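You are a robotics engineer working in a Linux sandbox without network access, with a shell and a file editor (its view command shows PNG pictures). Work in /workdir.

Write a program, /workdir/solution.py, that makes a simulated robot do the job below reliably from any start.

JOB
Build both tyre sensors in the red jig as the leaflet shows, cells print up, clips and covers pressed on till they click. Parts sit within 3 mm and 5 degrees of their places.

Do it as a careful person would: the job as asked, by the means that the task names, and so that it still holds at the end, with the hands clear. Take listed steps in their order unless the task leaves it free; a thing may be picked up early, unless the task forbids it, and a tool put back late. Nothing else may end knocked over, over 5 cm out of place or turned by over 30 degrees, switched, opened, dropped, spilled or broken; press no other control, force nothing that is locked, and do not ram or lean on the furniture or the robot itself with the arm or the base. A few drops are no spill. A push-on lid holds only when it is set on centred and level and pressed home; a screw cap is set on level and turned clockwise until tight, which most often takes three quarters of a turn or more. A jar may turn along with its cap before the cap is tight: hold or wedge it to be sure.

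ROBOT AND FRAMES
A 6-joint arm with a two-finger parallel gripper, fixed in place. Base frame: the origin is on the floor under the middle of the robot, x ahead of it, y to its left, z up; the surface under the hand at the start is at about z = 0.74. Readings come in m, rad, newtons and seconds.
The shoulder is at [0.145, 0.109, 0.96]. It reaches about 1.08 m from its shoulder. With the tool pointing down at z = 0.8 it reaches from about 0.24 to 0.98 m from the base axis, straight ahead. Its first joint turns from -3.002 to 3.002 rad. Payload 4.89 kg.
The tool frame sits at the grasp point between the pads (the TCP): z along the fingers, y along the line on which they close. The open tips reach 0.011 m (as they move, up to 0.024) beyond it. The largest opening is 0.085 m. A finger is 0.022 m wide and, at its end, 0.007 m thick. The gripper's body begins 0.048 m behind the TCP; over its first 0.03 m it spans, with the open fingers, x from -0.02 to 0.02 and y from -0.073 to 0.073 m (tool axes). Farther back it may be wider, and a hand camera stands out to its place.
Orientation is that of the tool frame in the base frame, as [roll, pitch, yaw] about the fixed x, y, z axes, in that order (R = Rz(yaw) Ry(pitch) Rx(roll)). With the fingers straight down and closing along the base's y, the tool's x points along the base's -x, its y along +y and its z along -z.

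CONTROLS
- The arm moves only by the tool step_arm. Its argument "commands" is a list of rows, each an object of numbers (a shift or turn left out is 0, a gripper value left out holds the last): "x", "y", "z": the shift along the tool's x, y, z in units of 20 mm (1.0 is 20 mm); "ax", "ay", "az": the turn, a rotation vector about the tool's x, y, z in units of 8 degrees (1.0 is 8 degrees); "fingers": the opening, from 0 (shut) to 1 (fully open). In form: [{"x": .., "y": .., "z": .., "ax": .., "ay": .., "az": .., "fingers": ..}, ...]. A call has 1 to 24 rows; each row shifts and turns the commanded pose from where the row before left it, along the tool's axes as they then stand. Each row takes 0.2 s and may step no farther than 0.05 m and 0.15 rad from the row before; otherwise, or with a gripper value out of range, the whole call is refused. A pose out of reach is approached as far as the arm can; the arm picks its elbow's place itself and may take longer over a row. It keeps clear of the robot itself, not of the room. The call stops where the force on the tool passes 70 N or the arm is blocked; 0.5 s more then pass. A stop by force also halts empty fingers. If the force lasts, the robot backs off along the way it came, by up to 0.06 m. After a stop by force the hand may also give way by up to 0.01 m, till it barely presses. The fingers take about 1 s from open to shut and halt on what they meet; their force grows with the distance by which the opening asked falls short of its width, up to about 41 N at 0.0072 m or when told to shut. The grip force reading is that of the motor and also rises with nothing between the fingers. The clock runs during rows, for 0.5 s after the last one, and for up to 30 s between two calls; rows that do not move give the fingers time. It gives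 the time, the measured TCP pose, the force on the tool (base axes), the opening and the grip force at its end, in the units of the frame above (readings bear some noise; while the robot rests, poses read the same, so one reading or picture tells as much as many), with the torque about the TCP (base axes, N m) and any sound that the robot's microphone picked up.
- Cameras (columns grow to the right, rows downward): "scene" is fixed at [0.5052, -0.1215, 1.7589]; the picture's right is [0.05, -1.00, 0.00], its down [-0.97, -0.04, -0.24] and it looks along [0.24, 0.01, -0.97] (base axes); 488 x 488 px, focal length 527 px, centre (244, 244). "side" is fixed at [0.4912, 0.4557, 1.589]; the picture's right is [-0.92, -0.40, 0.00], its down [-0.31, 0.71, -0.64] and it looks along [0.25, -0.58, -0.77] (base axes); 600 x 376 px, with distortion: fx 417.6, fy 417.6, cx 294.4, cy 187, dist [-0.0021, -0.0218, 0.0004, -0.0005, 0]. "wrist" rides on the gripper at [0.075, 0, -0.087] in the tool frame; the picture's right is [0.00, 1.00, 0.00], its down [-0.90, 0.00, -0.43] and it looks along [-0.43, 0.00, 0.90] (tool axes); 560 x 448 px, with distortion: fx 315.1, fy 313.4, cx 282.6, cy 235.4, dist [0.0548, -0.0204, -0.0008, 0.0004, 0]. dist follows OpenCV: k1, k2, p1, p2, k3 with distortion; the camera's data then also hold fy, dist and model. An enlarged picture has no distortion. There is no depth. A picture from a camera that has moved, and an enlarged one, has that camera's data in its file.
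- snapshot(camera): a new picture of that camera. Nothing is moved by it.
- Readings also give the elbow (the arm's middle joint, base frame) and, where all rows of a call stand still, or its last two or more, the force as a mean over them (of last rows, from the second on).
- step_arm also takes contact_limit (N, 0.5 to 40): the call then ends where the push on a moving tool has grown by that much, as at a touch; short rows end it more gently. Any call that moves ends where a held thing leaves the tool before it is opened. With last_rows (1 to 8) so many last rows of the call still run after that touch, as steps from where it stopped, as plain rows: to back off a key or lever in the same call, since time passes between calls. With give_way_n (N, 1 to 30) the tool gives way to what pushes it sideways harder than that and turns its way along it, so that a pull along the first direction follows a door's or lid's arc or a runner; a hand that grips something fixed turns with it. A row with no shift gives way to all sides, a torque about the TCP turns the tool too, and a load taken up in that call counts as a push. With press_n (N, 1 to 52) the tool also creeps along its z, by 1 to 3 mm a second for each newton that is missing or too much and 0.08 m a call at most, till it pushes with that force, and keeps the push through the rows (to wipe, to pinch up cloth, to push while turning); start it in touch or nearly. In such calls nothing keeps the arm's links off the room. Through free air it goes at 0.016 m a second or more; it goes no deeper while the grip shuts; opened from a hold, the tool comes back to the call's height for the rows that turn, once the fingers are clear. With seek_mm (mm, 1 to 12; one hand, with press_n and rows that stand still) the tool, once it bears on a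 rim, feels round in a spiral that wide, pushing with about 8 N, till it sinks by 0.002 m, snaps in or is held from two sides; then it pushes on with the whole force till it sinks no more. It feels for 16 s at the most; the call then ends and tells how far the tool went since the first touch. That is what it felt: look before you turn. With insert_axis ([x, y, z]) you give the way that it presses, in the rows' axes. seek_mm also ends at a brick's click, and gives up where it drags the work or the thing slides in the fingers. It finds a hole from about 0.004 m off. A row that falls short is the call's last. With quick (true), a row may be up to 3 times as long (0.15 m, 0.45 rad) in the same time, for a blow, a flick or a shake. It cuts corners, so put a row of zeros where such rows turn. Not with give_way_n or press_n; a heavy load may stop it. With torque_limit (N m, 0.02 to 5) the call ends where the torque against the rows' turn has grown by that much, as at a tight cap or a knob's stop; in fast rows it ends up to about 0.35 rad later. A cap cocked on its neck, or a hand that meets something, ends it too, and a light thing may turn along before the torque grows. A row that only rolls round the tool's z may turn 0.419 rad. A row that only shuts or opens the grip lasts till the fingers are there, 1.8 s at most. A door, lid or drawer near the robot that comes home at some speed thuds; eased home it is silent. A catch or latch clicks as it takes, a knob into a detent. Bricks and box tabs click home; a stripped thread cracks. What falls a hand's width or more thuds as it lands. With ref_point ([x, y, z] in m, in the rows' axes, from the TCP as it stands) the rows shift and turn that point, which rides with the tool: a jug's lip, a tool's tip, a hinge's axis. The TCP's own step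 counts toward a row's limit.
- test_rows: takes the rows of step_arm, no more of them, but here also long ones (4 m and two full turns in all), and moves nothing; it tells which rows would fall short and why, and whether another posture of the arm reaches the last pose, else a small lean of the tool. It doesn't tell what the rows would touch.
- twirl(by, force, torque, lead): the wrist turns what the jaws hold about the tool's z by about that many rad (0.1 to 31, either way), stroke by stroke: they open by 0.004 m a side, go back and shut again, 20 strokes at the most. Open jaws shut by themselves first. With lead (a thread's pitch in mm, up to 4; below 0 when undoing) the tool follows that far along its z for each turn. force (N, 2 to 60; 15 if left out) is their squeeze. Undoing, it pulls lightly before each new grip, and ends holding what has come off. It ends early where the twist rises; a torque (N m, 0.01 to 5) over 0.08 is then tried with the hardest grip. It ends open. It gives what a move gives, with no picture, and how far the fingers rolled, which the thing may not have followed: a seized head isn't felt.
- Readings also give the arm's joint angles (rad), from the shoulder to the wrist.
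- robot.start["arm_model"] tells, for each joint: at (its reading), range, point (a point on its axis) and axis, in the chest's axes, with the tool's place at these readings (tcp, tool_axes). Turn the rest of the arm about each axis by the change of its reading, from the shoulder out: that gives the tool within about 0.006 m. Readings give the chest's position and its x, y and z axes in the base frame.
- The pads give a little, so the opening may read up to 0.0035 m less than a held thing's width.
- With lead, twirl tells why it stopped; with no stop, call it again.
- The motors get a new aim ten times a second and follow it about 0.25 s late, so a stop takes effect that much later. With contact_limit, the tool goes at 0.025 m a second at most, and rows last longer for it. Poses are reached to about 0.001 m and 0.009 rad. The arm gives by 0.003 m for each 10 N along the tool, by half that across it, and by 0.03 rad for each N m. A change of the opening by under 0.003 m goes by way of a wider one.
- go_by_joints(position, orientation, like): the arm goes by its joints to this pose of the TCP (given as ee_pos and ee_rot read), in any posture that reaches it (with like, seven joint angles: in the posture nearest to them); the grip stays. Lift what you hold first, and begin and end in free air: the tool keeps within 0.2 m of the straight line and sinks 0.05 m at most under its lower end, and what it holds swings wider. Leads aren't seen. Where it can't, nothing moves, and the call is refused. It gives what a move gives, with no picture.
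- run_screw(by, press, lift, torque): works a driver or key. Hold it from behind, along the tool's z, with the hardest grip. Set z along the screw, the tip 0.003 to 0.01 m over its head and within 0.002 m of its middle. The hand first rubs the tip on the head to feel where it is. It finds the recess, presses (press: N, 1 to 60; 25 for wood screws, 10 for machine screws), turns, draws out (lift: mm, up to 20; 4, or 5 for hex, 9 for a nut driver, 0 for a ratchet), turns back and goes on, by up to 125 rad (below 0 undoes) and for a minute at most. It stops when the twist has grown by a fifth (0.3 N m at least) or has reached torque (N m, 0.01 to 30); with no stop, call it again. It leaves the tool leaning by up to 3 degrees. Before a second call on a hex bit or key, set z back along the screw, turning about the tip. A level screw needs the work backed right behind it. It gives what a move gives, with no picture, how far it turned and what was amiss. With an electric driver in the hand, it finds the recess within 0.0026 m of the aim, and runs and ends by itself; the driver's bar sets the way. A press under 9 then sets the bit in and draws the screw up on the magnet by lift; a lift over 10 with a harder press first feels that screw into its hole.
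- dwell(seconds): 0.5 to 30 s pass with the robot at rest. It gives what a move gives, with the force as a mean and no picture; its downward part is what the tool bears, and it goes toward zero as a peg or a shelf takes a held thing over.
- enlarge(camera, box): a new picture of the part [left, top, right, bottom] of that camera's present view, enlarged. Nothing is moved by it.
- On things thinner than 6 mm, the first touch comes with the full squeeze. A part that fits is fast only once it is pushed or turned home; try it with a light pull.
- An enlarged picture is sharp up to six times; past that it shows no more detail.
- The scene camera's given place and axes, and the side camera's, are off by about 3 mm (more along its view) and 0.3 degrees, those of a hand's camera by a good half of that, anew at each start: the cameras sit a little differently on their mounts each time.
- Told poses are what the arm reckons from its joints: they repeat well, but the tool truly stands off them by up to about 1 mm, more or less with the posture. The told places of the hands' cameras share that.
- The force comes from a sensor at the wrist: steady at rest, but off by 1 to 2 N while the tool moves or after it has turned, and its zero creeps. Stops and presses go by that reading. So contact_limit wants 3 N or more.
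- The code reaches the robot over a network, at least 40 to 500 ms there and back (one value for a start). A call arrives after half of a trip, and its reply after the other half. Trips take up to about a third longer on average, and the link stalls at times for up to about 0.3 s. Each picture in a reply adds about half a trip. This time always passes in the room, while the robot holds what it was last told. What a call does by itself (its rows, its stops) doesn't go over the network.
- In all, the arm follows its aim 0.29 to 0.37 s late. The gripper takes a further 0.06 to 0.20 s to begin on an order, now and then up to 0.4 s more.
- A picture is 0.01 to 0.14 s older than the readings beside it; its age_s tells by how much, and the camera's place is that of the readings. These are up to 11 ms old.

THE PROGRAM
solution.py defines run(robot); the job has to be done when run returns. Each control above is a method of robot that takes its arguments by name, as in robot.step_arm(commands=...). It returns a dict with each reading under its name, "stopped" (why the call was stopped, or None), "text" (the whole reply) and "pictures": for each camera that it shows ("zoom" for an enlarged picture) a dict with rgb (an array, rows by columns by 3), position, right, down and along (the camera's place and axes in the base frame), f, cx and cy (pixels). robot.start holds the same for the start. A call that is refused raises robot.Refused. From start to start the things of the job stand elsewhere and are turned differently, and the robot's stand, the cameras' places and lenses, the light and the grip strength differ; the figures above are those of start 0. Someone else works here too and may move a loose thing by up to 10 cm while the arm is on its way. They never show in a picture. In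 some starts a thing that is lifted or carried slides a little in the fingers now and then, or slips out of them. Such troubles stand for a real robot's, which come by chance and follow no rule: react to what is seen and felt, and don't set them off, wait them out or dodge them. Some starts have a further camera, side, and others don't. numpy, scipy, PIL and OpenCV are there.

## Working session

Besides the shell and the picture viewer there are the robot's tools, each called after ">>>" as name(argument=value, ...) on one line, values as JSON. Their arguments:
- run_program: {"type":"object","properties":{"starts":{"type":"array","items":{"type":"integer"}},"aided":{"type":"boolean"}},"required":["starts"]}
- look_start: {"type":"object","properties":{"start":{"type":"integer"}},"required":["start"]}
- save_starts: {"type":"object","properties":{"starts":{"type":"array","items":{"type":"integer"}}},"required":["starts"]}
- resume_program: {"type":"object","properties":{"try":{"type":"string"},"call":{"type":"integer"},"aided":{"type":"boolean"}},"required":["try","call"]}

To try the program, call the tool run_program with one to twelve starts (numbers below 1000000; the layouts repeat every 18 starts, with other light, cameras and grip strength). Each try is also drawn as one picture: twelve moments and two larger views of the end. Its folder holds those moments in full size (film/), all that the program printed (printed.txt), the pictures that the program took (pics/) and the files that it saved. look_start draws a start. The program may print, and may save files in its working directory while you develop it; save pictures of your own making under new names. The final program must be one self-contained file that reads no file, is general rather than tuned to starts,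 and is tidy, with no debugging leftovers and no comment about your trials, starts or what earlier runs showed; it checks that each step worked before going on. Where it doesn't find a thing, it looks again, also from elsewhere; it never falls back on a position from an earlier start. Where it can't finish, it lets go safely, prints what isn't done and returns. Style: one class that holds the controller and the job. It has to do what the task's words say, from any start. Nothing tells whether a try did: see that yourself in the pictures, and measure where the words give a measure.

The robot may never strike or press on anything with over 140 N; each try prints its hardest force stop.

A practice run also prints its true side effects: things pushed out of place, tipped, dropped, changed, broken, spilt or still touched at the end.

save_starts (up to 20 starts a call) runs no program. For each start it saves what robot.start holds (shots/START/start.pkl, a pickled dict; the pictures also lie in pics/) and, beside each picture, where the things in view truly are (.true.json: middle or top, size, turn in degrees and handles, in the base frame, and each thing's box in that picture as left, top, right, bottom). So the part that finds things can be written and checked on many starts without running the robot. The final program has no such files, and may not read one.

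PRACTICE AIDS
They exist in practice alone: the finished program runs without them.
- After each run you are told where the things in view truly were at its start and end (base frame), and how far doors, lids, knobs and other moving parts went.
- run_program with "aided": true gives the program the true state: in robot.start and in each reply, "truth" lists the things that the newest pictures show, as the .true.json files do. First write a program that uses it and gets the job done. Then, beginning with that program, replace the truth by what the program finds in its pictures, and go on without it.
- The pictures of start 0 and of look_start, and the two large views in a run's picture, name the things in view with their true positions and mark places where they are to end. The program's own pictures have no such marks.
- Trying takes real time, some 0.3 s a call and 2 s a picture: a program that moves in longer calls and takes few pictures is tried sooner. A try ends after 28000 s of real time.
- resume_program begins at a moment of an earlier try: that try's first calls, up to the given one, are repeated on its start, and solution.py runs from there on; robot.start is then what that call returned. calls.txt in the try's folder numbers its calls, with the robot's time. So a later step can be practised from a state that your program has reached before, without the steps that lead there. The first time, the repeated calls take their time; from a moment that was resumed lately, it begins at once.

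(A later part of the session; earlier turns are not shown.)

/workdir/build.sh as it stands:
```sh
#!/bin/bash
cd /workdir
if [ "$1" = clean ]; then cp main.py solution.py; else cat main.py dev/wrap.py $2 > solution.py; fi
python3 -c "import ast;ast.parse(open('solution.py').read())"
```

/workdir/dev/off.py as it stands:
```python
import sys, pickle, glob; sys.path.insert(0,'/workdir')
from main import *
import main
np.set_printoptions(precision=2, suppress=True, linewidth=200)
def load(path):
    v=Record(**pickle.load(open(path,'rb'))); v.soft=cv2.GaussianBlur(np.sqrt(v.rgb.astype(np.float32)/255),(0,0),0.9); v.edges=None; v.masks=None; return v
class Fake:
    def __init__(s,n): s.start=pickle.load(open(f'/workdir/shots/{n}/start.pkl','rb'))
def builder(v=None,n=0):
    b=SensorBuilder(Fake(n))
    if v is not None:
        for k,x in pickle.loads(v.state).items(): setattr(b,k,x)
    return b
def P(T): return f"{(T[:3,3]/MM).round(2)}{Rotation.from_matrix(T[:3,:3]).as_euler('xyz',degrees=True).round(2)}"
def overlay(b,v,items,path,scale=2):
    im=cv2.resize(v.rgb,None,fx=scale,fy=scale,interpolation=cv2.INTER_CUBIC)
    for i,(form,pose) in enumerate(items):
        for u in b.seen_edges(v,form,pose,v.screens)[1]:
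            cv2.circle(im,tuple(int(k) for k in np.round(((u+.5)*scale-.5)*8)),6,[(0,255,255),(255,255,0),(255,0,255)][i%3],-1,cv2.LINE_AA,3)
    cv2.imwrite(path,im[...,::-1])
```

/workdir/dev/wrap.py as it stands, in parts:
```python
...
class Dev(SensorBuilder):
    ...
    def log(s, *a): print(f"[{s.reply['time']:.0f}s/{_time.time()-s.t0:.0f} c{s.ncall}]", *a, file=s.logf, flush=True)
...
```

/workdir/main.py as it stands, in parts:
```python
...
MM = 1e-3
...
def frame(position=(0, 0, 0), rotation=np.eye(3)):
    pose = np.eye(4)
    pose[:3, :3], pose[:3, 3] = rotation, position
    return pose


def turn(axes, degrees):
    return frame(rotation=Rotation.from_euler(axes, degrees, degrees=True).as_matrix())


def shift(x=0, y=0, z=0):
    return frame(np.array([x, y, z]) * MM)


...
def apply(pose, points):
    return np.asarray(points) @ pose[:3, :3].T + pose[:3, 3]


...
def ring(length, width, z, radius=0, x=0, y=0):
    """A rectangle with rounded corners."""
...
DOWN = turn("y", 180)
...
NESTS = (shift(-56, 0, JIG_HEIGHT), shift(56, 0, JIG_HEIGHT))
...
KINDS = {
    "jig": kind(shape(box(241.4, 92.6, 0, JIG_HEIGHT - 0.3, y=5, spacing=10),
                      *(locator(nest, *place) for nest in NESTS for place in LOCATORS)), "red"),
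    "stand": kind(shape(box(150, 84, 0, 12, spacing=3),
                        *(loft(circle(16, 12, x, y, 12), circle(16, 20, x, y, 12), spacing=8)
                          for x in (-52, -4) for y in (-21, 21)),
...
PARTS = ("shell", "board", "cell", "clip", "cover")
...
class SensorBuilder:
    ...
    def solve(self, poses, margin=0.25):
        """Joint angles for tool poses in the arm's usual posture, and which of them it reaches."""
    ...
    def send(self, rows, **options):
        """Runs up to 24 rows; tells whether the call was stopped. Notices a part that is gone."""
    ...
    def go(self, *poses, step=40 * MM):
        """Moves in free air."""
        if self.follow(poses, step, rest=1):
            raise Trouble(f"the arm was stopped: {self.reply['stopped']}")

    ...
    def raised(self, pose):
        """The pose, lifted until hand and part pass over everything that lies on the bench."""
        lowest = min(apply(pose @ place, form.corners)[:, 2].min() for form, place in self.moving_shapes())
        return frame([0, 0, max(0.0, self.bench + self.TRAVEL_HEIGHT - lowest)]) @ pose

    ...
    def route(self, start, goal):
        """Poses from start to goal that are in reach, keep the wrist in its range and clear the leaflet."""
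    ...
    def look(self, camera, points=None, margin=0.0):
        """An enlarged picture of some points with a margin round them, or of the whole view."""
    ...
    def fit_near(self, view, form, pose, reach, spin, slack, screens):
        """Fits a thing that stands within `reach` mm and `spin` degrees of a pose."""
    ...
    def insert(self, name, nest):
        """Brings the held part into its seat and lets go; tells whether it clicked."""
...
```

```bash
cd /workdir && sed -n '/calib view/,$p' $(ls -d runs/* | tail -1)/log.txt | grep -v "mv 2  \[" | sed 's/stopped in row.*/STOP/' | cut -c1-190
```

```text
[40s/61 c24] calib view 0.93 [851.5 -43.2 751.2][ -0.3   0.1 -90.2]
[40s/61 c24] calib view 0.98 [851.2 -44.  751.6][ -0.    0.2 -90.3]
[40s/61 c24] calib view 1.0 [850.  -42.9 751.2][ -0.1  -0.  -90.2]
[40s/61 c24] calib view 0.93 [850.9 -43.2 751.2][ -0.3   0.1 -90.2]
[40s/61 c24] calib [850.3 -99.5 739.3][  0.   0. -90.] [-0.3  -0.96 -0.36][-0.17 -0.02 -0.27]
[46s/65 c26]    mv 13  [850.6 -43.4 784.6] err [ 0.3   0.07 -0.09] 0.26 F [1.3, -1.3, -0.4] op 0.0 
[48s/67 c27]    mv 5 {'contact_limit': 4.0} [851.  -43.5 776.2] err [ 0.7  -0.03  8.51] 0.21 F [-0.1, 0.0, 0.8] op 0.0 STOP
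[48s/67 c27]    touch True above target [ 0.7  -0.03  8.51]
[50s/69 c28]    mv 4  [850.4 -43.2 816.1] err [-0.6  0.3 -0.3] 0.16 F [-0.3, -0.3, -0.3] op 0.0 
[50s/69 c28] settle [850.3 -99.5 739.8][  0.   0. -90.] from [848.2 -96.7 739.9][ -0.   -0.  -89.9] cam [-0.3  -0.74 -0.83][-0.17 -0.02 -0.27]
[50s/69 c28] === PLACE shell 0
[50s/70 c28] plan shell seating w 15 tip [ 0.  29.5  4.8][180.   0. -90.] spare 9 cost -6.2 t 1.3
[58s/77 c30]    mv 24  [695.8 -93.  813.7] err [ 6.48  1.82 -0.27] 7.04 F [-2.4, 2.3, 1.4] op 45.1 
[59s/79 c32] lying shell v20 q[0.86] [689.4 -65.3 739.7][  0.   -0.1 178.9] moved [ 0.34  0.01 -0.13][ 0.02  0.03 -0.14]
[59s/80 c32] plan shell seating w 15 tip [ 0.  29.5  4.8][180.   0. -90.] spare 9 cost -6.2 t 1.0
[64s/83 c34]    mv 5  [689.1 -95.  785.3] err [ 0.21 -0.19  0.11] 0.18 F [-2.9, 2.8, 2.1] op 24.0 
[66s/85 c35]    mv 5 {'contact_limit': 5.0} [689.2 -95.1 769.8] err [ 0.31 -0.29  0.61] 0.39 F [0.1, 0.3, -0.4] op 24.0 
[66s/85 c35]    touch False above target [ 0.31 -0.29  0.61]
[69s/88 c37]    mv 5  [688.8 -95.2 821.7] err [-0.4  -0.1  -0.34] 0.0 F [0.0, 0.3, -2.0] op 14.7 
[72s/92 c38]    mv 14  [879.7 -44.3 820.9] err [-0.39 -0.63 -1.09] 0.1 F [1.7, -1.6, -1.9] op 14.7 
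[72s/94 c39] held shell v21 q[0.86, 0.86, 0.86] moved [-0.07  0.18 -0.14][-0.3   0.07  0.3 ]
[72s/94 c39] jig v21 q[0.79] moved [-0.08  0.01 -0.22][-0.    0.01 -0.02]
[75s/96 c40]    mv 5  [880.1 -44.3 790.3] err [ 0.34 -0.52  0.23] 0.29 F [1.6, -0.9, -0.5] op 14.7 
[75s/98 c41] held shell v22 q[0.85, 0.85, 0.85] moved [-0.    0.01 -0.02][ 0.05  0.03 -0.02]
[75s/98 c41] jig v22 q[0.93] moved [0.4  0.27 0.27][-0.  0. -0.]
[76s/99 c42]    mv 3  [879.7 -43.8 787.7] err [-0.34  0.36 -0.14] 0.39 F [1.2, -1.4, -1.8] op 14.7 
[78s/101 c43]    mv 3  [880.4 -44.  787.6] err [ 0.36  0.16 -0.24] 0.36 F [1.2, -1.3, -1.3] op 14.7 
[79s/103 c44]    mv 3  [879.9 -44.4 787.8] err [-0.14 -0.24 -0.04] 0.44 F [2.5, -0.5, -1.4] op 14.7 
[80s/104 c45]    mv 3  [879.9 -43.7 787.8] err [-0.14  0.46 -0.04] 0.36 F [2.2, -1.3, -1.5] op 14.7 
[82s/106 c46]    mv 3 {'contact_limit': 4.0} [880.4 -44.4 781.7] err [ 0.36 -0.24  2.36] 0.27 F [-0.2, -0.4, 0.7] op 14.7 STOP
[82s/106 c46]    touch True above target [ 0.36 -0.24  2.36]
[85s/109 c48]    mv 3  [880.4 -44.4 817.3] err [0.   0.   0.83] 0.16 F [-0.8, 0.3, -1.1] op 19.8 
[86s/111 c50] jig v23 q[0.99] moved [-0.35  0.06  0.12][ 0.    0.   -0.03]
[86s/111 c50] CHECK shell 0 True v23 q[0.87] [ 0.3   0.34 -0.08][ 0.03  0.05 -0.18]
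[86s/111 c50] === PLACE shell 1
[86s/112 c50] plan shell seating w 15 tip [ 0.  29.5  4.8][180.   0. -90.] spare 9 cost -6.1 t 0.7
[93s/117 c52]    mv 18  [879.6 234.5 814.1] err [-0.93  0.65  0.08] 0.16 F [1.6, -1.3, 0.0] op 44.8 
[93s/118 c53] lying shell v24 q[0.86] [893.9 208.6 739.8][-0.   0.2 25.7] moved [ 1.1   0.96 -0.09][-0.03 -0.03 -0.04]
[93s/119 c53] plan shell seating w 15 tip [ 0.  29.5  4.8][180.   0. -90.] spare 9 cost -6.1 t 1.0
[98s/122 c55]    mv 5  [880.9 235.3 785.7] err [-0.21  0.09  0.49] 0.17 F [1.7, -1.5, -0.3] op 23.7 
[100s/124 c56]    mv 5 {'contact_limit': 5.0} [881.  235.3 768.5] err [-0.11  0.09 -0.71] 0.17 F [-0.1, -0.1, 0.8] op 23.7 
[100s/124 c56]    touch False above target [-0.11  0.09 -0.71]
[103s/127 c58]    mv 5  [880.5 235.2 820.9] err [-0.5  -0.1   0.04] 0.0 F [-0.8, -0.2, -0.9] op 14.7 
[107s/132 c59]    mv 18  [ 881.4 -155.9  820.3] err [ 1.15 -0.39 -0.48] 0.41 F [-2.0, 2.4, -0.1] op 14.7 
[107s/134 c60] held shell v25 q[0.85, 0.85, 0.85] moved [-0.23 -0.41 -0.2 ][-0.14 -0.08 -0.05]
[107s/134 c60] jig v25 q[0.78] moved [ 0.32 -0.13  0.14][ 0.   -0.   -0.02]
[110s/136 c61]    mv 5  [ 880.3 -156.2  789.3] err [-0.16 -0.11 -0.03] 0.31 F [-1.2, 2.1, -0.1] op 14.7 
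[110s/138 c62] held shell v26 q[0.89, 0.89, 0.89] moved [-0.01  0.05 -0.06][-0.01 -0.02  0.05]
[110s/138 c62] jig v26 q[0.94] moved [-0.11 -0.44 -0.23][-0.   -0.   -0.01]
[111s/140 c63]    mv 3  [ 880.7 -156.   785.9] err [ 0.73  0.03 -0.77] 0.56 F [-2.2, 1.6, 0.6] op 14.7 
[113s/141 c64]    mv 3  [ 879.7 -156.   787. ] err [-0.27  0.03  0.33] 0.44 F [-2.0, 1.7, 1.0] op 14.7 
[114s/143 c65]    mv 3  [ 879.5 -156.   786.2] err [-0.47  0.03 -0.47] 0.44 F [-2.2, 1.7, 0.7] op 14.7 
[115s/144 c66]    mv 3  [ 880.5 -156.1  786.9] err [ 0.53 -0.07  0.23] 0.44 F [-1.8, 1.8, 0.2] op 14.7 
[117s/146 c67]    mv 3 {'contact_limit': 4.0} [ 879.8 -156.2  780.9] err [-0.17 -0.17  2.73] 0.33 F [0.1, -0.1, 0.6] op 14.7 STOP
[117s/146 c67]    touch True above target [-0.17 -0.17  2.73]
[120s/149 c69]    mv 4  [ 879.8 -156.2  816.2] err [ 0.1   0.   -0.31] 0.13 F [0.0, 0.4, -0.3] op 19.5 
[122s/151 c71] jig v27 q[1.0] moved [-0.16  0.44 -0.06][0.   0.   0.02]
[122s/152 c71] CHECK shell 1 True v27 q[0.9] [-0.18 -0.45 -0.11][-0.02  0.08 -0.28]
[122s/152 c71] === PLACE board 0
[122s/153 c71] plan board seating w 14 tip [-1.  0.  3.][180.   0. 180.] spare 9 cost -6.2 t 1.2
[129s/157 c73]    mv 16  [ 875.5 -354.   814.4] err [ 0.48 -0.11  0.46] 0.29 F [-1.8, 2.2, 0.2] op 44.8 
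[129s/159 c74] lying board v28 q[0.98] [ 875.3 -356.3  759.8][  -0.1    0.1 -100.5] moved [ 1.3   0.71 -0.04][-0.07  0.1   0.19]
[129s/160 c74] plan board seating w 14 tip [-1.  0.  3.][180.   0. 180.] spare 9 cost -6.1 t 0.7
[133s/162 c76]    mv 3  [ 875.8 -355.8  802.8] err [ 0.3  -0.44 -0.68] 0.54 F [-2.4, 1.1, 0.9] op 22.7 
[134s/163 c77]    mv 4 {'contact_limit': 5.0} [ 875.1 -355.5  788.1] err [-0.4  -0.14  0.62] 0.17 F [0.6, 0.1, 0.4] op 22.7 
[134s/163 c77]    touch False above target [-0.4  -0.14  0.62]
[137s/167 c79]    mv 3  [ 875.4 -355.2  820.3] err [0.3  0.3  0.16] 0.06 F [0.1, 0.3, -1.4] op 14.1 
[140s/170 c80]    mv 10  [851.2 -60.5 820.4] err [0.41 0.33 0.29] 0.12 F [-0.1, 0.1, -0.8] op 14.1 
[140s/171 c81] held board v29 q[0.93, 0.88] moved [0.61 0.25 0.02][ 0.06  0.39 -0.19]
[140s/171 c81] jig v29 q[0.85] moved [ 0.18  0.07 -0.11][0.   0.   0.03]
[142s/173 c82]    mv 4  [850.7 -60.5 791.4] err [ 0.06 -0.29 -0.47] 0.39 F [0.5, -0.1, -0.1] op 14.1 
[142s/175 c83] held board v30 q[0.92, 0.92, 0.9] moved [-0.04  0.02  0.08][ 0.05  0.24 -0.01]
[142s/175 c83] jig v30 q[0.85] moved [-0.27 -0.09  0.01][ 0.   -0.    0.01]
[143s/176 c84]    mv 3  [850.5 -60.9 789.7] err [-0.05 -1.05  0.41] 0.63 F [0.3, 0.3, -0.3] op 14.1 
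[145s/178 c85]    mv 3  [850.5 -60.  789.5] err [-0.05 -0.15  0.21] 0.13 F [0.1, 0.0, -0.4] op 14.1 
[146s/180 c86]    mv 2 {'contact_limit': 4.0} [850.8 -60.  785.2] err [ 0.25 -0.15  3.41] 0.13 F [0.1, -0.1, 1.0] op 14.1 STOP
[146s/180 c86]    touch True above target [ 0.25 -0.15  3.41]
[149s/182 c88]    mv 3  [850.8 -59.8 817. ] err [0.   0.2  0.56] 0.13 F [-0.1, -0.2, -0.5] op 18.9 
[150s/185 c90] jig v31 q[0.85] moved [ 0.32 -0.09  0.01][0.   0.   0.08]
[150s/185 c90] CHECK board 0 True v31 q[0.93] [-0.34  0.35 -0.14][-0.22  0.33  0.79]
[150s/185 c90] === PLACE cell 0
[150s/186 c90] plan cell seating w 24.5 tip [0.  0.  1.7][180.   0. 180.] spare 9 cost -2.5 t 1.5
[157s/191 c92]    mv 10  [ 883.9 -308.2  812.7] err [ 0.27 -0.34 -1.25] 0.48 F [0.3, -0.9, -0.3] op 45.1 
[157s/192 c93] lying cell v32 q[0.96] [ 883.9 -308.8  759.9][ 0.1 -0.   0. ] moved [ 0.3  -1.    0.08][ 0.05 -0.06  0.  ]
[157s/194 c93] plan cell seating w 24.5 tip [0.  0.  1.7][180.   0. 180.] spare 9 cost -2.5 t 1.2
[161s/196 c95]    mv 3  [ 884.  -308.5  801.7] err [ 0.1   0.39 -0.21] 0.28 F [1.1, -1.5, -0.5] op 33.3 
[163s/197 c96]    mv 4 {'contact_limit': 5.0} [ 883.9 -308.7  786.6] err [-0.    0.19  0.69] 0.48 F [-0.4, 0.4, 0.8] op 33.3 
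[163s/197 c96]    touch False above target [-0.    0.19  0.69]
[166s/202 c98]    mv 3  [ 883.8 -309.3  818. ] err [-0.1 -0.6 -0.8] 0.0 F [-0.7, 0.5, -0.9] op 24.3 
[168s/206 c99]    mv 10  [851.2 -22.7 820.9] err [0.34 0.24 2.1 ] 0.56 F [-1.6, 1.0, -0.3] op 24.3 
[168s/207 c100] held cell v33 q[0.82, 0.82] moved [ 0.27  0.28 -0.12][-0.18  0.13 -0.  ]
[168s/207 c100] jig v33 q[0.94] moved [0.02 0.44 0.03][-0.   -0.    0.09]
[170s/209 c101]    mv 4  [851.3 -22.6 789.9] err [ 0.4   0.03 -0.9 ] 0.44 F [-1.0, 2.0, 0.9] op 24.3 
[170s/211 c102] held cell v34 q[0.81, 0.81, 0.81] moved [-0.    0.   -0.05][-0.05  0.22 -0.  ]
[170s/211 c102] jig v34 q[0.89] moved [-0.12 -0.2   0.02][ 0.   -0.   -0.02]
[172s/213 c103]    mv 3  [851.1 -23.4 789. ] err [ 0.42 -0.99  0.63] 0.44 F [-1.9, 1.2, -0.3] op 24.3 
[174s/215 c104]    mv 3  [849.8 -21.8 788.7] err [-0.88  0.61  0.33] 0.29 F [-1.7, 1.3, 0.3] op 24.3 
[175s/217 c105]    mv 3  [851.  -22.9 788. ] err [ 0.32 -0.49 -0.37] 0.29 F [-1.1, 1.3, 1.0] op 24.3 
[176s/219 c106]    mv 3  [850.8 -22.1 787.9] err [ 0.12  0.31 -0.47] 0.53 F [-0.6, 1.0, -0.2] op 24.3 
[178s/221 c107]    mv 2 {'contact_limit': 4.0} [850.9 -22.3 784.1] err [0.22 0.11 3.23] 0.44 F [-0.9, 0.0, 0.8] op 24.3 STOP
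[178s/221 c107]    touch True above target [0.22 0.11 3.23]
[180s/223 c109]    mv 3  [850.4 -22.6 816.2] err [-0.5  -0.2   0.29] 0.0 F [-0.5, 0.5, 0.2] op 29.1 
[182s/226 c111] jig v35 q[0.88] moved [0.02 0.14 0.05][ 0.   -0.    0.04]
[182s/226 c111] CHECK cell 0 True v35 q[0.9] [-0.6  -0.14  0.11][-0.15  0.1  -0.  ]
[182s/226 c111] === PLACE clip 0
[182s/227 c111] plan clip seating w 16 tip [4.  0.  3.6][180.   0. 180.] spare 9 cost -4.4 t 0.9
[187s/231 c113]    mv 7  [ 767.5 -198.8  817.5] err [0.25 0.06 0.99] 0.4 F [0.0, 0.8, -0.4] op 45.1 
[187s/232 c114] lying clip v36 q[1.0] [ 767.3 -207.6  743.9][  0.  -25.  -89.1] moved [ 0.45 -0.11 -0.21][-0.14 -0.02 -0.3 ]
[187s/233 c114] plan clip seating w 16 tip [4.  0.  3.6][180.   0. 180.] spare 9 cost -4.4 t 0.6
[191s/236 c116]    mv 5  [ 767.6 -199.   787. ] err [ 0.4   0.34 -0.11] 0.32 F [-0.4, -0.9, 0.4] op 25.3 
[193s/237 c117]    mv 4 {'contact_limit': 5.0} [ 767.7 -199.4  771.5] err [ 0.5  -0.06  0.39] 0.33 F [-0.8, 0.5, 0.0] op 25.3 
[193s/237 c117]    touch False above target [ 0.5  -0.06  0.39]
[196s/242 c119]    mv 5  [ 766.5 -199.3  822.8] err [-1.2   0.1  -0.64] 0.11 F [0.0, -0.3, -1.2] op 16.0 
[198s/245 c120]    mv 7  [851.1 -44.6 823.9] err [-0.21 -0.41 -0.32] 0.37 F [0.1, 1.1, 0.1] op 16.0 
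[198s/246 c121] held clip v37 q[0.85, 0.84] moved [0.61 0.43 0.01][ 0.07  0.51 -0.24]
[198s/246 c121] jig v37 q[0.88] moved [ 0.13 -0.06  0.01][ 0. -0.  0.]
[201s/249 c122]    mv 5  [851.1 -43.8 793.1] err [ 0.24 -0.34 -0.19] 0.35 F [-0.3, 1.0, 0.7] op 16.0 
[201s/251 c123] held clip v38 q[0.95, 0.94, 0.93] moved [-0.14 -0.24 -0.25][ 0.1   1.13 -1.22]
[201s/251 c123] jig v38 q[0.81] moved [-0.02 -0.19 -0.  ][ 0.   -0.   -0.04]
[202s/253 c124]    mv 3  [851.5 -43.2 790.5] err [ 0.47 -0.19 -0.61] 0.25 F [0.0, 1.0, -0.4] op 16.0 
[204s/255 c125]    mv 3  [850.8 -43.  792.1] err [-0.23  0.01  0.99] 0.25 F [0.4, 1.0, -0.1] op 16.0 
[205s/258 c126]    mv 3 {'contact_limit': 4.0} [850.7 -43.  786.4] err [-0.33  0.01  3.79] 0.58 F [-0.1, -0.3, 1.6] op 16.0 heard: snap | STOP
[205s/258 c126]    touch True above target [-0.33  0.01  3.79]
[208s/262 c127]    mv 10 {'press_n': 20.0} [850.9 -43.1 785.9] err [ 0.2 -0.1 -0.5] 0.16 F [-5.5, 0.6, 20.1] op 16.0 
[210s/266 c128]    mv 8 {'press_n': 1.5} [850.9 -43.  786.1] err [0.  0.1 0.2] 0.2 F [-0.1, -0.3, 1.0] op 16.0 
[213s/269 c130]    mv 3  [850.9 -42.6 817.6] err [0.   0.2  0.92] 0.0 F [0.1, 0.1, 0.2] op 20.8 
[215s/272 c132] jig v39 q[0.86] moved [-0.43 -0.11  0.1 ][ 0.   -0.   -0.01]
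[215s/272 c132] CHECK clip 0 True v39 q[0.99] [-0.04 -0.03  0.13][0.31 0.91 1.4 ]
[215s/272 c132] === PLACE cover 0
[215s/272 c132] plan cover seating w 76 tip [0.  0.  1.8][180.   0. -90.] spare 9 cost -6.6 t 0.7
[220s/276 c134]    mv 8  [826.2 108.1 802.9] err [ 0.36  0.23 -0.09] 0.38 F [-1.1, 1.0, 0.5] op 84.8 
[220s/278 c135] lying cover v40 q[0.98] [826.1 108.5 739.9][ -0.6   0.  136.7] moved [ 0.25 -0.62  0.03][-0.53  0.04 -0.02]
[220s/278 c135] plan cover seating w 76 tip [0.  0.  1.8][180.   0. -90.] spare 9 cost -6.6 t 0.5
[223s/280 c136]    mv 5  [826.3 107.2 771.5] err [ 0.34 -1.19 -0.78] 0.28 F [-0.6, 0.0, 0.2] op 84.8 
[224s/281 c137]    mv 4 {'contact_limit': 5.0} [826.3 108.4 756.7] err [0.34 0.01 0.42] 0.28 F [-0.5, 0.6, 0.2] op 84.8 
[224s/281 c137]    touch False above target [0.34 0.01 0.42]
[227s/286 c139]    mv 5  [825.4 108.6 808.7] err [-0.1   0.   -0.56] 0.13 F [0.8, 0.6, -0.2] op 76.2 
[232s/294 c140]    mv 22  [851.4 -43.3 809.4] err [0.46 0.31 0.29] 0.24 F [2.2, -0.6, -0.5] op 76.2 
[232s/295 c141] held cover v41 q[1.0, 1.0, 0.98] moved [-0.34 -0.06 -0.28][ 0.72  0.13 -0.04]
[232s/296 c141] jig v41 q[0.9] moved [-0.18  0.17  0.04][-0. -0.  0.]
[234s/298 c142]    mv 4  [851.5 -44.3 781.6] err [ 0.12 -0.56 -0.33] 0.27 F [2.3, -1.6, 0.2] op 76.2 
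[234s/300 c143] held cover v42 q[0.98, 0.98, 0.98] moved [-0.05 -0.15  0.22][-1.2  -0.07 -0.03]
[234s/300 c143] jig v42 q[0.87] moved [ 0.21 -0.44 -0.24][-0.   -0.    0.05]
[236s/302 c144]    mv 3  [850.5 -44.2 778.6] err [-0.23 -0.18 -0.38] 0.14 F [2.7, -1.5, -0.2] op 76.2 
[238s/305 c145]    mv 2 {'contact_limit': 4.0} [850.9 -44.2 774.4] err [ 0.17 -0.18  3.42] 0.19 F [0.0, 0.1, 0.1] op 76.2 heard: snap | STOP
[238s/305 c145]    touch True above target [ 0.17 -0.18  3.42]
[240s/311 c146]    mv 10 {'press_n': 35.0} [851.9 -44.2 770.8] err [ 1.   0.  -3.6] 0.46 F [-7.8, 2.6, 34.9] op 76.2 
[243s/316 c147]    mv 8 {'press_n': 1.5} [851.1 -44.3 771. ] err [-0.8 -0.1  0.2] 0.36 F [-0.3, -0.6, 2.1] op 76.2 
[245s/319 c149]    mv 3  [851.2 -44.2 804.8] err [0.3  0.3  0.01] 0.11 F [-0.2, 0.1, -1.3] op 81.3 
[245s/320 c150] jig v43 q[0.71] moved [-0.07 -0.27  0.29][ 0.    0.   -0.02]
[245s/320 c150] CHECK cover 0 True v43 q[0.99] [-0.03 -0.17  0.11][0.04 0.07 0.08]
[245s/320 c150] === PLACE board 1
[245s/321 c150] plan board seating w 14 tip [-1.   4.2  5.4][-180.   13.  -90.] spare 9 cost -2.7 t 0.7
[252s/326 c153]    mv 11  [ 914.1 -360.9  815.9] err [-0.64  0.32  0.06] 0.23 F [-0.6, 0.8, -1.2] op 45.1 
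[252s/327 c154] lying board v44 q[1.0] [ 916.3 -364.1  759.9][  -0.     0.1 -100.6] moved [ 1.51  0.77 -0.  ][0.01 0.05 0.22]
[252s/328 c154] plan board seating w 14 tip [-1.   4.2  5.4][-180.   13.  -90.] spare 9 cost -2.7 t 0.5
[256s/331 c156]    mv 3  [ 915.4 -363.1  805.2] err [ 0.2  -0.22 -0.06] 0.21 F [0.0, 0.1, -0.2] op 23.0 
[258s/333 c157]    mv 4 {'contact_limit': 5.0} [ 915.5 -362.9  788.8] err [ 0.3  -0.02 -0.46] 0.39 F [-0.8, 0.0, 0.6] op 23.0 
[258s/333 c157]    touch False above target [ 0.3  -0.02 -0.46]
[261s/336 c159]    mv 3  [ 915.3 -363.   820.8] err [-0.2   0.   -0.18] 0.0 F [-0.4, -0.5, -1.1] op 14.1 
[263s/338 c160]    mv 7  [ 848.2 -172.1  820.8] err [-0.59 -0.18 -0.18] 0.27 F [0.1, -1.0, 0.7] op 14.1 
[263s/340 c161] held board v45 q[0.92, 0.92] moved [-0.32 -0.04 -0.06][-1.01 -0.07  0.2 ]
[263s/340 c161] jig v45 q[0.93] moved [0.29 0.15 0.17][ 0.    0.   -0.11]
[265s/342 c162]    mv 4  [ 849.  -173.   792.5] err [ 0.56 -0.44 -0.72] 0.5 F [-1.2, -0.9, 0.7] op 14.1 
[265s/343 c163] held board v46 q[0.94, 0.94] moved [0.07 0.13 0.  ][ 1.26  0.08 -0.18]
[265s/343 c163] jig v46 q[0.94] moved [ 0.09 -0.12 -0.04][ 0.    0.   -0.03]
[267s/345 c164]    mv 3  [ 848.5 -172.7  790.3] err [-0.32 -0.15 -0.4 ] 0.17 F [0.4, -0.4, -0.5] op 14.1 
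[268s/346 c165]    mv 3  [ 848.8 -172.1  791.1] err [-0.02  0.45  0.4 ] 0.66 F [-0.2, -0.1, -0.6] op 14.1 
[269s/348 c166]    mv 3  [ 848.9 -172.7  791. ] err [ 0.08 -0.15  0.3 ] 0.17 F [0.3, -1.0, -0.7] op 14.1 
[270s/350 c167]    mv 2 {'contact_limit': 4.0} [ 849.  -172.8  786.1] err [ 0.18 -0.25  2.9 ] 0.14 F [-0.7, -0.7, 1.1] op 14.1 STOP
[270s/350 c167]    touch True above target [ 0.18 -0.25  2.9 ]
[273s/352 c169]    mv 3  [ 849.  -172.8  818.1] err [ 0.   -0.1  -0.05] 0.06 F [-0.4, -0.8, 0.5] op 18.9 
[275s/355 c171] jig v47 q[0.87] moved [-0.05  0.2  -0.04][ 0.    0.   -0.01]
[275s/355 c171] CHECK board 1 True v47 q[0.96] [ 0.14 -0.08  0.25][ 0.39  0.01 -0.02]
[275s/355 c171] === PLACE cell 1
[275s/360 c171] TROUBLE no way to grip the cell
```

```bash
cd /workdir && cat > /tmp/a.py <<'E'
import sys,json; sys.path.insert(0,'/workdir/dev')
from off import *
for n in range(18):
    b=builder(n=n); base=b.arm.points[0]
    f=glob.glob(f'/workdir/shots/{n}/pics/*scene*.true.json')[0]; t=json.load(open(f)); t=t if isinstance(t,list) else t.get('things',t)
    out=[]
    for x in t:
        nm=x['name'].split()[-1]; p=np.array(x.get('middle',x.get('top')))
        if nm in PARTS:
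            r=np.linalg.norm((p-base)[:2])
            if r>0.83: out.append(f'{nm}{r*1000:.0f}')
    print(n,(base*1000).round(),out)
b=builder(); base=b.arm.points[0]
for z in (.785,.82):
  for lean in (0,6.5,13,26):
    rs=np.arange(.8,1.05,.002); ps=np.array([frame([base[0]+r,base[1]-.1,z])@turn('y',-lean)@DOWN for r in rs]); 
    print(z,lean,[round(float(np.hypot(rs[b.solve(ps,m)[1]].max(),.1)),3) for m in (.15,.25,.4,.6)])
E
python3 /tmp/a.py
cat > dev/x3.py <<'E'
def run(robot):
    d = Dev(robot)
    rng = np.random.default_rng(0)
    g0 = frame([0.85, -0.1, 0.83]) @ turn('z', 90) @ DOWN
    d.go(*d.route(d.tool, g0))
    d.log(list(d.reply))
    def rows(vecs):
        return [dict(zip('xyz', map(float, d.tool[:3,:3].T@np.array(v)*MM/0.02))) for v in vecs]
    for mode in ('vert3','vert3slow','vert4x2','diag'):
        for k in range(5):
            g = shift(*rng.uniform(-8,8,3))@g0
            d.go(shift(z=10)@g, g); out=[]
            for i in range(4):
                e=(g[:3,3]-d.tool[:3,3])/MM; out.append(-e)
                if mode=='vert3': d.send(rows([e+[0,0,3],[0,0,-3],[0,0,0]]))
                if mode=='vert3slow': d.send(rows([e+[0,0,3],[0,0,-3]]), contact_limit=8)
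                if mode=='vert4x2': d.send(rows([e+[0,0,4],[0,0,-2],[0,0,-2],[0,0,0]]))
                if mode=='diag': d.send(rows([e+[2,2,4],[-2,-2,0],[0,0,-4],[0,0,0]]))
            out.append((d.tool[:3,3]-g[:3,3])/MM)
            d.log(mode, *out)
E
./build.sh dev dev/x3.py
```

```text
Traceback (most recent call last):
  File "/tmp/a.py", line 10, in <module>
    r=np.linalg.norm((p-base)[:2])
                      ~^~~~~
TypeError: unsupported operand type(s) for -: 'NoneType' and 'float'
```

>>> run_program(starts=[0], aided=true)

```text
start 0: the program ran to its end; ended at 140 s after 101 calls; force stops 0; side effects: none; picture: runs/013_start0/film.png
truly, at the start (base frame, m): sensor shell middle [0.688, -0.09, 0.752], turned 179.0 degrees; radio board middle [0.875, -0.357, 0.764], turned -101.0 degrees; button cell middle [0.883, -0.31, 0.762], turned -101.0 degrees; sensor shell middle [0.883, 0.229, 0.752], turned 26.0 degrees; radio board middle [0.916, -0.365, 0.764], turned -101.0 degrees; button cell middle [0.925, -0.317, 0.762], turned -101.0 degrees; contact clip middle [0.767, -0.2, 0.742], turned -89.0 degrees; snap cover middle [0.826, 0.108, 0.746], turned 137.0 degrees; contact clip middle [0.671, -0.26, 0.742], turned 154.0 degrees; snap cover middle [0.643, 0.052, 0.746], turned 118.0 degrees
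truly, at the end (base frame, m): sensor shell middle [0.688, -0.09, 0.752], turned 179.0 degrees; radio board middle [0.875, -0.357, 0.764], turned -101.0 degrees; button cell middle [0.883, -0.31, 0.762], turned -101.0 degrees; sensor shell middle [0.883, 0.229, 0.752], turned 26.0 degrees; radio board middle [0.916, -0.365, 0.764], turned -101.0 degrees; button cell middle [0.925, -0.317, 0.762], turned -101.0 degrees; contact clip middle [0.767, -0.2, 0.742], turned -89.0 degrees; snap cover middle [0.826, 0.108, 0.746], turned 137.0 degrees; contact clip middle [0.671, -0.26, 0.742], turned 154.0 degrees; snap cover middle [0.643, 0.052, 0.746], turned 118.0 degrees; leaflet middle [1.102, -0.098, 0.873], turned -88.0 degrees; small parts stand middle [0.894, -0.365, 0.75], turned -101.0 degrees
```

```bash
cd /workdir && grep -v "   mv" $(ls -d runs/* | tail -1)/log.txt | cut -c1-400
```

```text
[4s/3 c1] ['stopped', 'text', 'time', 'ee_pos', 'ee_rot', 'ft_force', 'moment', 'opening', 'grip_force', 'joint angles', 'elbow', "joints allow a turn about the tool's z of", 'chest position', 'chest axes', 'truth', 'pictures']
[10s/8 c6] vert3 [ 0.21 -0.12  0.84] [-0.19 -0.32 -0.16] [ 0.01  0.48 -0.56] [ 0.01 -0.32  0.44] [ 0.01 -0.32 -0.36]
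[17s/14 c11] vert3 [-0.06  0.29  0.1 ] [-0.16  0.29  0.1 ] [ 0.84  0.09 -0.1 ] [-0.16 -0.01  0.6 ] [-0.36  0.29 -0.7 ]
[23s/20 c16] vert3 [ 0.09 -0.27 -0.1 ] [ 0.19 -0.17  0.7 ] [-0.11 -0.37 -0.7 ] [0.09 0.73 0.1 ] [ 0.19 -0.37  0.1 ]
[30s/25 c21] vert3 [-0.26  0.45 -0.14] [-0.36 -0.75  0.06] [ 0.74  0.25 -0.34] [-0.66  0.55  0.96] [ 0.24 -0.45 -0.24]
[37s/31 c26] vert3 [ 0.68  0.16 -0.57] [-0.22 -0.64  0.43] [-0.22  0.06  0.03] [-0.22  0.06 -0.27] [0.48 0.06 0.23]
[42s/36 c31] vert3slow [-0.31  0.29  0.04] [-0.11 -0.81 -0.06] [0.09 0.29 0.04] [ 0.09  0.29 -0.06] [0.09 0.29 0.04]
[48s/42 c36] vert3slow [-0.1  -1.06 -0.25] [-0.2   0.74  0.25] [0.   0.04 0.25] [0.   0.04 0.25] [ 0.    0.04 -0.25]
[54s/46 c41] vert3slow [-0.09 -0.53  0.34] [-0.19  0.37  0.14] [ 0.61  0.57 -0.16] [-0.19 -0.53 -0.06] [-0.09 -0.33  0.04]
[60s/51 c46] vert3slow [-0.05  0.46 -0.26] [-0.05 -0.64  0.24] [-0.15  0.16  0.14] [-0.15  0.16 -0.26] [-0.15  0.16  0.44]
[66s/56 c51] vert3slow [ 0.41 -0.27 -0.31] [ 0.41 -0.27 -0.21] [-0.09  0.73  0.39] [-0.19 -0.27 -0.31] [-0.09 -0.27 -0.21]
[73s/62 c56] vert4x2 [0.48 0.08 0.14] [-0.42  0.18  0.14] [ 0.18 -0.02 -0.06] [ 0.08 -0.02 -0.06] [-0.02 -0.02 -0.06]
[81s/68 c61] vert4x2 [-0.74 -0.01  0.34] [0.36 0.09 0.24] [0.36 0.09 0.24] [ 0.36  0.09 -0.06] [-0.74  0.09 -0.46]
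[88s/73 c66] vert4x2 [ 0.03 -0.53  0.06] [0.03 0.77 0.16] [ 0.13 -0.63  0.16] [ 0.13  0.37 -0.44] [ 0.43 -0.73 -0.54]
[96s/78 c71] vert4x2 [-0.12  0.36  1.25] [-0.22 -0.34 -0.25] [-0.32  0.66 -0.15] [ 0.58 -0.24 -0.25] [-0.52 -0.34  0.25]
[103s/84 c76] vert4x2 [0.09 0.29 0.33] [ 0.09  0.39 -0.27] [ 0.09 -0.71 -0.27] [0.09 0.29 0.43] [-0.21  0.19 -0.37]
[110s/90 c81] diag [0.26 0.37 0.63] [-0.54 -0.63 -0.47] [-0.34  0.47  0.03] [ 0.76 -0.63  0.13] [-0.04  0.57  0.23]
[118s/95 c86] diag [-0.64 -0.42 -0.49] [ 0.66 -0.12  0.21] [-0.24 -0.02  0.51] [-0.14  0.18 -0.29] [-0.04  0.28 -0.09]
[125s/101 c91] diag [ 0.17 -0.62 -0.64] [0.47 0.58 0.56] [-0.23 -0.42 -0.54] [-0.23  0.18  0.16] [-0.23 -0.82  0.26]
[133s/106 c96] diag [ 0.02  0.5  -0.01] [0.52 0.4  0.09] [-0.08 -0.2   0.29] [ 0.02  0.1  -0.51] [-0.08 -0.   -0.01]
[140s/112 c101] diag [-0.04  0.01 -0.33] [-0.14 -0.09  0.37] [ 0.16 -0.19  0.07] [ 0.06 -0.09 -0.13] [0.16 0.01 0.07]
```

```bash
cd /workdir && cat > dev/x4.py <<'E'
def run(robot):
    d = Dev(robot)
    jig=frame([.8503,-.0995,.740])@turn('z',-90)
    g0 = frame([0.85, -0.044, 0.80]) @ turn('z', 90) @ DOWN
    d.go(*d.route(d.tool, d.raised(g0))); d.go(g0)
    R=g0[:3,:3]
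    def rows(vecs): return [dict(zip('xyz', map(float, R.T@np.array(v)*MM/0.02))) for v in vecs]
    p0=None; cmd=np.zeros(3)
    for step in [(0,0,0)]*2+[(0,.25,0)]*10+[(0,-.25,0)]*5+[(.25,0,0)]*10:
        d.send(rows([np.array(step)+[0,0,3],[0,0,-3],[0,0,0]])); cmd+=step
        t=d.tool.copy()
        v=d.look('wrist',apply(jig@NESTS[0],ring(90,50,0)),5*MM)
        f=d.fit_near(v,KINDS['jig'].shape,jig,3,0,(5,5,5,.01,.01,1),v.screens)
        vis=v.told[:3,3]-(f.pose@NESTS[0])[:3,3]
        if p0 is None: p0=(t[:3,3],v.told[:3,3],vis)
        d.log('cmd',cmd,'read',(t[:3,3]-p0[0])/MM,'cam',(v.told[:3,3]-p0[1])/MM,'vision',(vis-p0[2])/MM)
E
./build.sh dev dev/x4.py; cat shots/0/pics/*scene*.true.json | head -c 600
```

```text
{"time_s": 0.0, "things": [{"name": "sensor shell", "centre": [0.688, -0.09, 0.752], "size": [0.076, 0.082, 0.024], "yaw": 179.0, "tilt": 0, "foot_top_z": [0.74, 0.764], "box": [209, 260, 251, 299]}, {"name": "radio board", "centre": [0.875, -0.357, 0.764], "size": [0.03, 0.025, 0.009], "yaw": -101.0, "tilt": 0, "foot_top_z": [0.76, 0.769], "box": [359, 186, 376, 200]}, {"name": "button cell", "centre": [0.883, -0.31, 0.762], "size": [0.024, 0.024, 0.005], "yaw": -101.0, "tilt": 0, "foot_top_z": [0.76, 0.765], "box": [338, 182, 351, 194]}, {"name": "sensor shell", "centre": [0.883, 0.229, 0.75
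```

>>> run_program(starts=[0], aided=true)

```text
start 0: the program ran to its end; ended at 48 s after 56 calls; force stops 0; side effects: none; picture: runs/014_start0/film.png
truly, at the start (base frame, m): sensor shell middle [0.688, -0.09, 0.752], turned 179.0 degrees; radio board middle [0.875, -0.357, 0.764], turned -101.0 degrees; button cell middle [0.883, -0.31, 0.762], turned -101.0 degrees; sensor shell middle [0.883, 0.229, 0.752], turned 26.0 degrees; radio board middle [0.916, -0.365, 0.764], turned -101.0 degrees; button cell middle [0.925, -0.317, 0.762], turned -101.0 degrees; contact clip middle [0.767, -0.2, 0.742], turned -89.0 degrees; snap cover middle [0.826, 0.108, 0.746], turned 137.0 degrees; contact clip middle [0.671, -0.26, 0.742], turned 154.0 degrees; snap cover middle [0.643, 0.052, 0.746], turned 118.0 degrees
truly, at the end (base frame, m): sensor shell middle [0.688, -0.09, 0.752], turned 179.0 degrees; radio board middle [0.875, -0.357, 0.764], turned -101.0 degrees; button cell middle [0.883, -0.31, 0.762], turned -101.0 degrees; sensor shell middle [0.883, 0.229, 0.752], turned 26.0 degrees; radio board middle [0.916, -0.365, 0.764], turned -101.0 degrees; button cell middle [0.925, -0.317, 0.762], turned -101.0 degrees; contact clip middle [0.767, -0.2, 0.742], turned -89.0 degrees; snap cover middle [0.826, 0.108, 0.746], turned 137.0 degrees; contact clip middle [0.671, -0.26, 0.742], turned 154.0 degrees; snap cover middle [0.643, 0.052, 0.746], turned 118.0 degrees; leaflet middle [1.102, -0.098, 0.873], turned -88.0 degrees; small parts stand middle [0.894, -0.365, 0.75], turned -101.0 degrees
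```

```bash
cd /workdir && grep -v "   mv" $(ls -d runs/* | tail -1)/log.txt | cut -c1-400
```

```text
[6s/5 c4] cmd [0. 0. 0.] read [0. 0. 0.] cam [0. 0. 0.] vision [0. 0. 0.]
[8s/7 c6] cmd [0. 0. 0.] read [0. 0. 0.] cam [ 0.  -0.1 -0.1] vision [ 0.   -0.03  0.01]
[9s/9 c8] cmd [0.   0.25 0.  ] read [0. 0. 0.] cam [ 0.  -0.1  0. ] vision [-0.05 -0.03  0.04]
[11s/11 c10] cmd [0.  0.5 0. ] read [ 0.9  0.1 -0.4] cam [ 0.8  0.2 -0.1] vision [ 0.96 -0.01  0.14]
[12s/14 c12] cmd [0.   0.75 0.  ] read [ 0.9  0.9 -0.3] cam [0.7 0.7 0. ] vision [0.92 0.87 0.01]
[14s/15 c14] cmd [0. 1. 0.] read [ 0.8  0.9 -0.3] cam [0.6 0.7 0.1] vision [0.86 0.85 0.09]
[16s/17 c16] cmd [0.   1.25 0.  ] read [ 0.8  0.9 -0.2] cam [0.6 0.7 0.2] vision [0.82 0.85 0.17]
[17s/19 c18] cmd [0.  1.5 0. ] read [ 0.7  1.6 -0.1] cam [0.4 1.8 0.2] vision [0.79 1.72 0.15]
[19s/21 c20] cmd [0.   1.75 0.  ] read [ 0.7  1.6 -0.1] cam [0.3 1.9 0.3] vision [0.74 1.78 0.15]
[20s/23 c22] cmd [0. 2. 0.] read [ 0.6  1.7 -0.6] cam [ 0.3  1.9 -0.2] vision [ 0.65  1.77 -0.23]
[22s/25 c24] cmd [0.   2.25 0.  ] read [ 0.3  2.7 -0.4] cam [ 0.5  2.8 -0.3] vision [ 0.55  2.72 -0.27]
[23s/27 c26] cmd [0.  2.5 0. ] read [ 0.3  2.7 -0.4] cam [ 0.5  2.8 -0.2] vision [ 0.53  2.68 -0.18]
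[25s/29 c28] cmd [0.   2.25 0.  ] read [ 0.3  2.7 -0.2] cam [ 0.5  2.8 -0.1] vision [ 0.51  2.7  -0.07]
[27s/31 c30] cmd [0. 2. 0.] read [ 0.3  2.7 -0.4] cam [ 0.4  2.8 -0.2] vision [ 0.5   2.69 -0.22]
[28s/33 c32] cmd [0.   1.75 0.  ] read [ 0.4  1.7 -0.4] cam [ 0.3  1.9 -0.2] vision [ 0.49  1.77 -0.19]
[30s/35 c34] cmd [0.  1.5 0. ] read [ 0.4  1.7 -0.4] cam [ 0.2  1.9 -0.1] vision [ 0.47  1.82 -0.13]
[32s/37 c36] cmd [0.   1.25 0.  ] read [ 0.3  1.7 -0.6] cam [ 0.2  1.9 -0.3] vision [ 0.46  1.83 -0.3 ]
[33s/39 c38] cmd [0.25 1.25 0.  ] read [ 0.3  1.7 -0.3] cam [0.2 1.9 0. ] vision [ 0.41  1.81 -0.05]
[35s/41 c40] cmd [0.5  1.25 0.  ] read [ 0.8  1.7 -0.3] cam [0.7 2.  0. ] vision [ 0.92  1.81 -0.07]
[36s/43 c42] cmd [0.75 1.25 0.  ] read [ 0.8  1.7 -0.5] cam [ 0.7  2.  -0.2] vision [ 0.9   1.82 -0.25]
[38s/45 c44] cmd [1.   1.25 0.  ] read [ 0.7  1.7 -0.4] cam [ 0.6  1.9 -0.2] vision [ 0.87  1.8  -0.18]
[40s/47 c46] cmd [1.25 1.25 0.  ] read [ 1.7  1.9 -0.2] cam [1.4 1.9 0. ] vision [1.77 1.76 0.02]
[41s/49 c48] cmd [1.5  1.25 0.  ] read [ 1.7  1.9 -0.1] cam [1.3 1.9 0.1] vision [1.69 1.83 0.08]
[43s/52 c50] cmd [1.75 1.25 0.  ] read [ 1.6  1.9 -0.1] cam [1.3 1.9 0.1] vision [1.66 1.84 0.14]
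[44s/53 c52] cmd [2.   1.25 0.  ] read [1.6 1.9 0. ] cam [1.3 1.9 0.2] vision [1.62 1.85 0.19]
[46s/56 c54] cmd [2.25 1.25 0.  ] read [ 2.4  1.9 -0.5] cam [2.2 1.8 0. ] vision [ 2.41  1.84 -0.14]
[48s/57 c56] cmd [2.5  1.25 0.  ] read [ 2.4  1.9 -0.6] cam [ 2.2  1.8 -0.2] vision [ 2.41  1.86 -0.33]
```

```bash
cd /workdir && sed -i "s/x.get('middle',x.get('top'))/x.get('centre',[0,0,0])/" /tmp/a.py && python3 /tmp/a.py
```

```text
0 [ 60.  -0. 960.] ['board890', 'cell879', 'shell854', 'board931', 'cell921']
1 [ 60.   0. 960.] ['clip893']
2 [ 60.  -0. 960.] ['board854', 'clip951', 'cover840']
3 [ 60.   0. 960.] []
4 [ 60.  -0. 960.] []
5 [ 60.   0. 960.] ['shell906', 'clip843', 'clip850']
6 [ 60.   0. 960.] ['shell832', 'clip874']
7 [ 60.   0. 960.] ['board843', 'cell843', 'board885', 'cell885']
8 [ 60.   0. 960.] ['shell1046', 'board830']
9 [ 60.  -0. 960.] ['clip920', 'clip844']
10 [ 60.  -0. 960.] ['board849', 'cell850', 'board891', 'cell892', 'clip930']
11 [ 60.  -0. 960.] ['shell895', 'clip876']
12 [ 60.   0. 960.] ['shell853', 'board845', 'board880', 'cell853']
13 [ 60.  -0. 960.] ['board832']
14 [ 60.  -0. 960.] []
15 [ 60.   0. 960.] ['shell900', 'board857', 'cell847', 'board898', 'cell889']
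16 [ 60.  -0. 960.] ['shell902', 'board847', 'clip883']
17 [ 60.   0. 960.] ['shell997', 'cover893']
0.785 0 [0.921, 0.917, 0.908, 0.888]
0.785 6.5 [0.949, 0.943, 0.935, 0.913]
0.785 13 [0.975, 0.971, 0.961, 0.941]
0.785 26 [1.019, 1.015, 1.005, 0.985]
0.82 0 [0.917, 0.913, 0.904, 0.884]
0.82 6.5 [0.945, 0.941, 0.931, 0.912]
0.82 13 [0.971, 0.967, 0.957, 0.937]
0.82 26 [1.019, 1.015, 1.005, 0.985]
```

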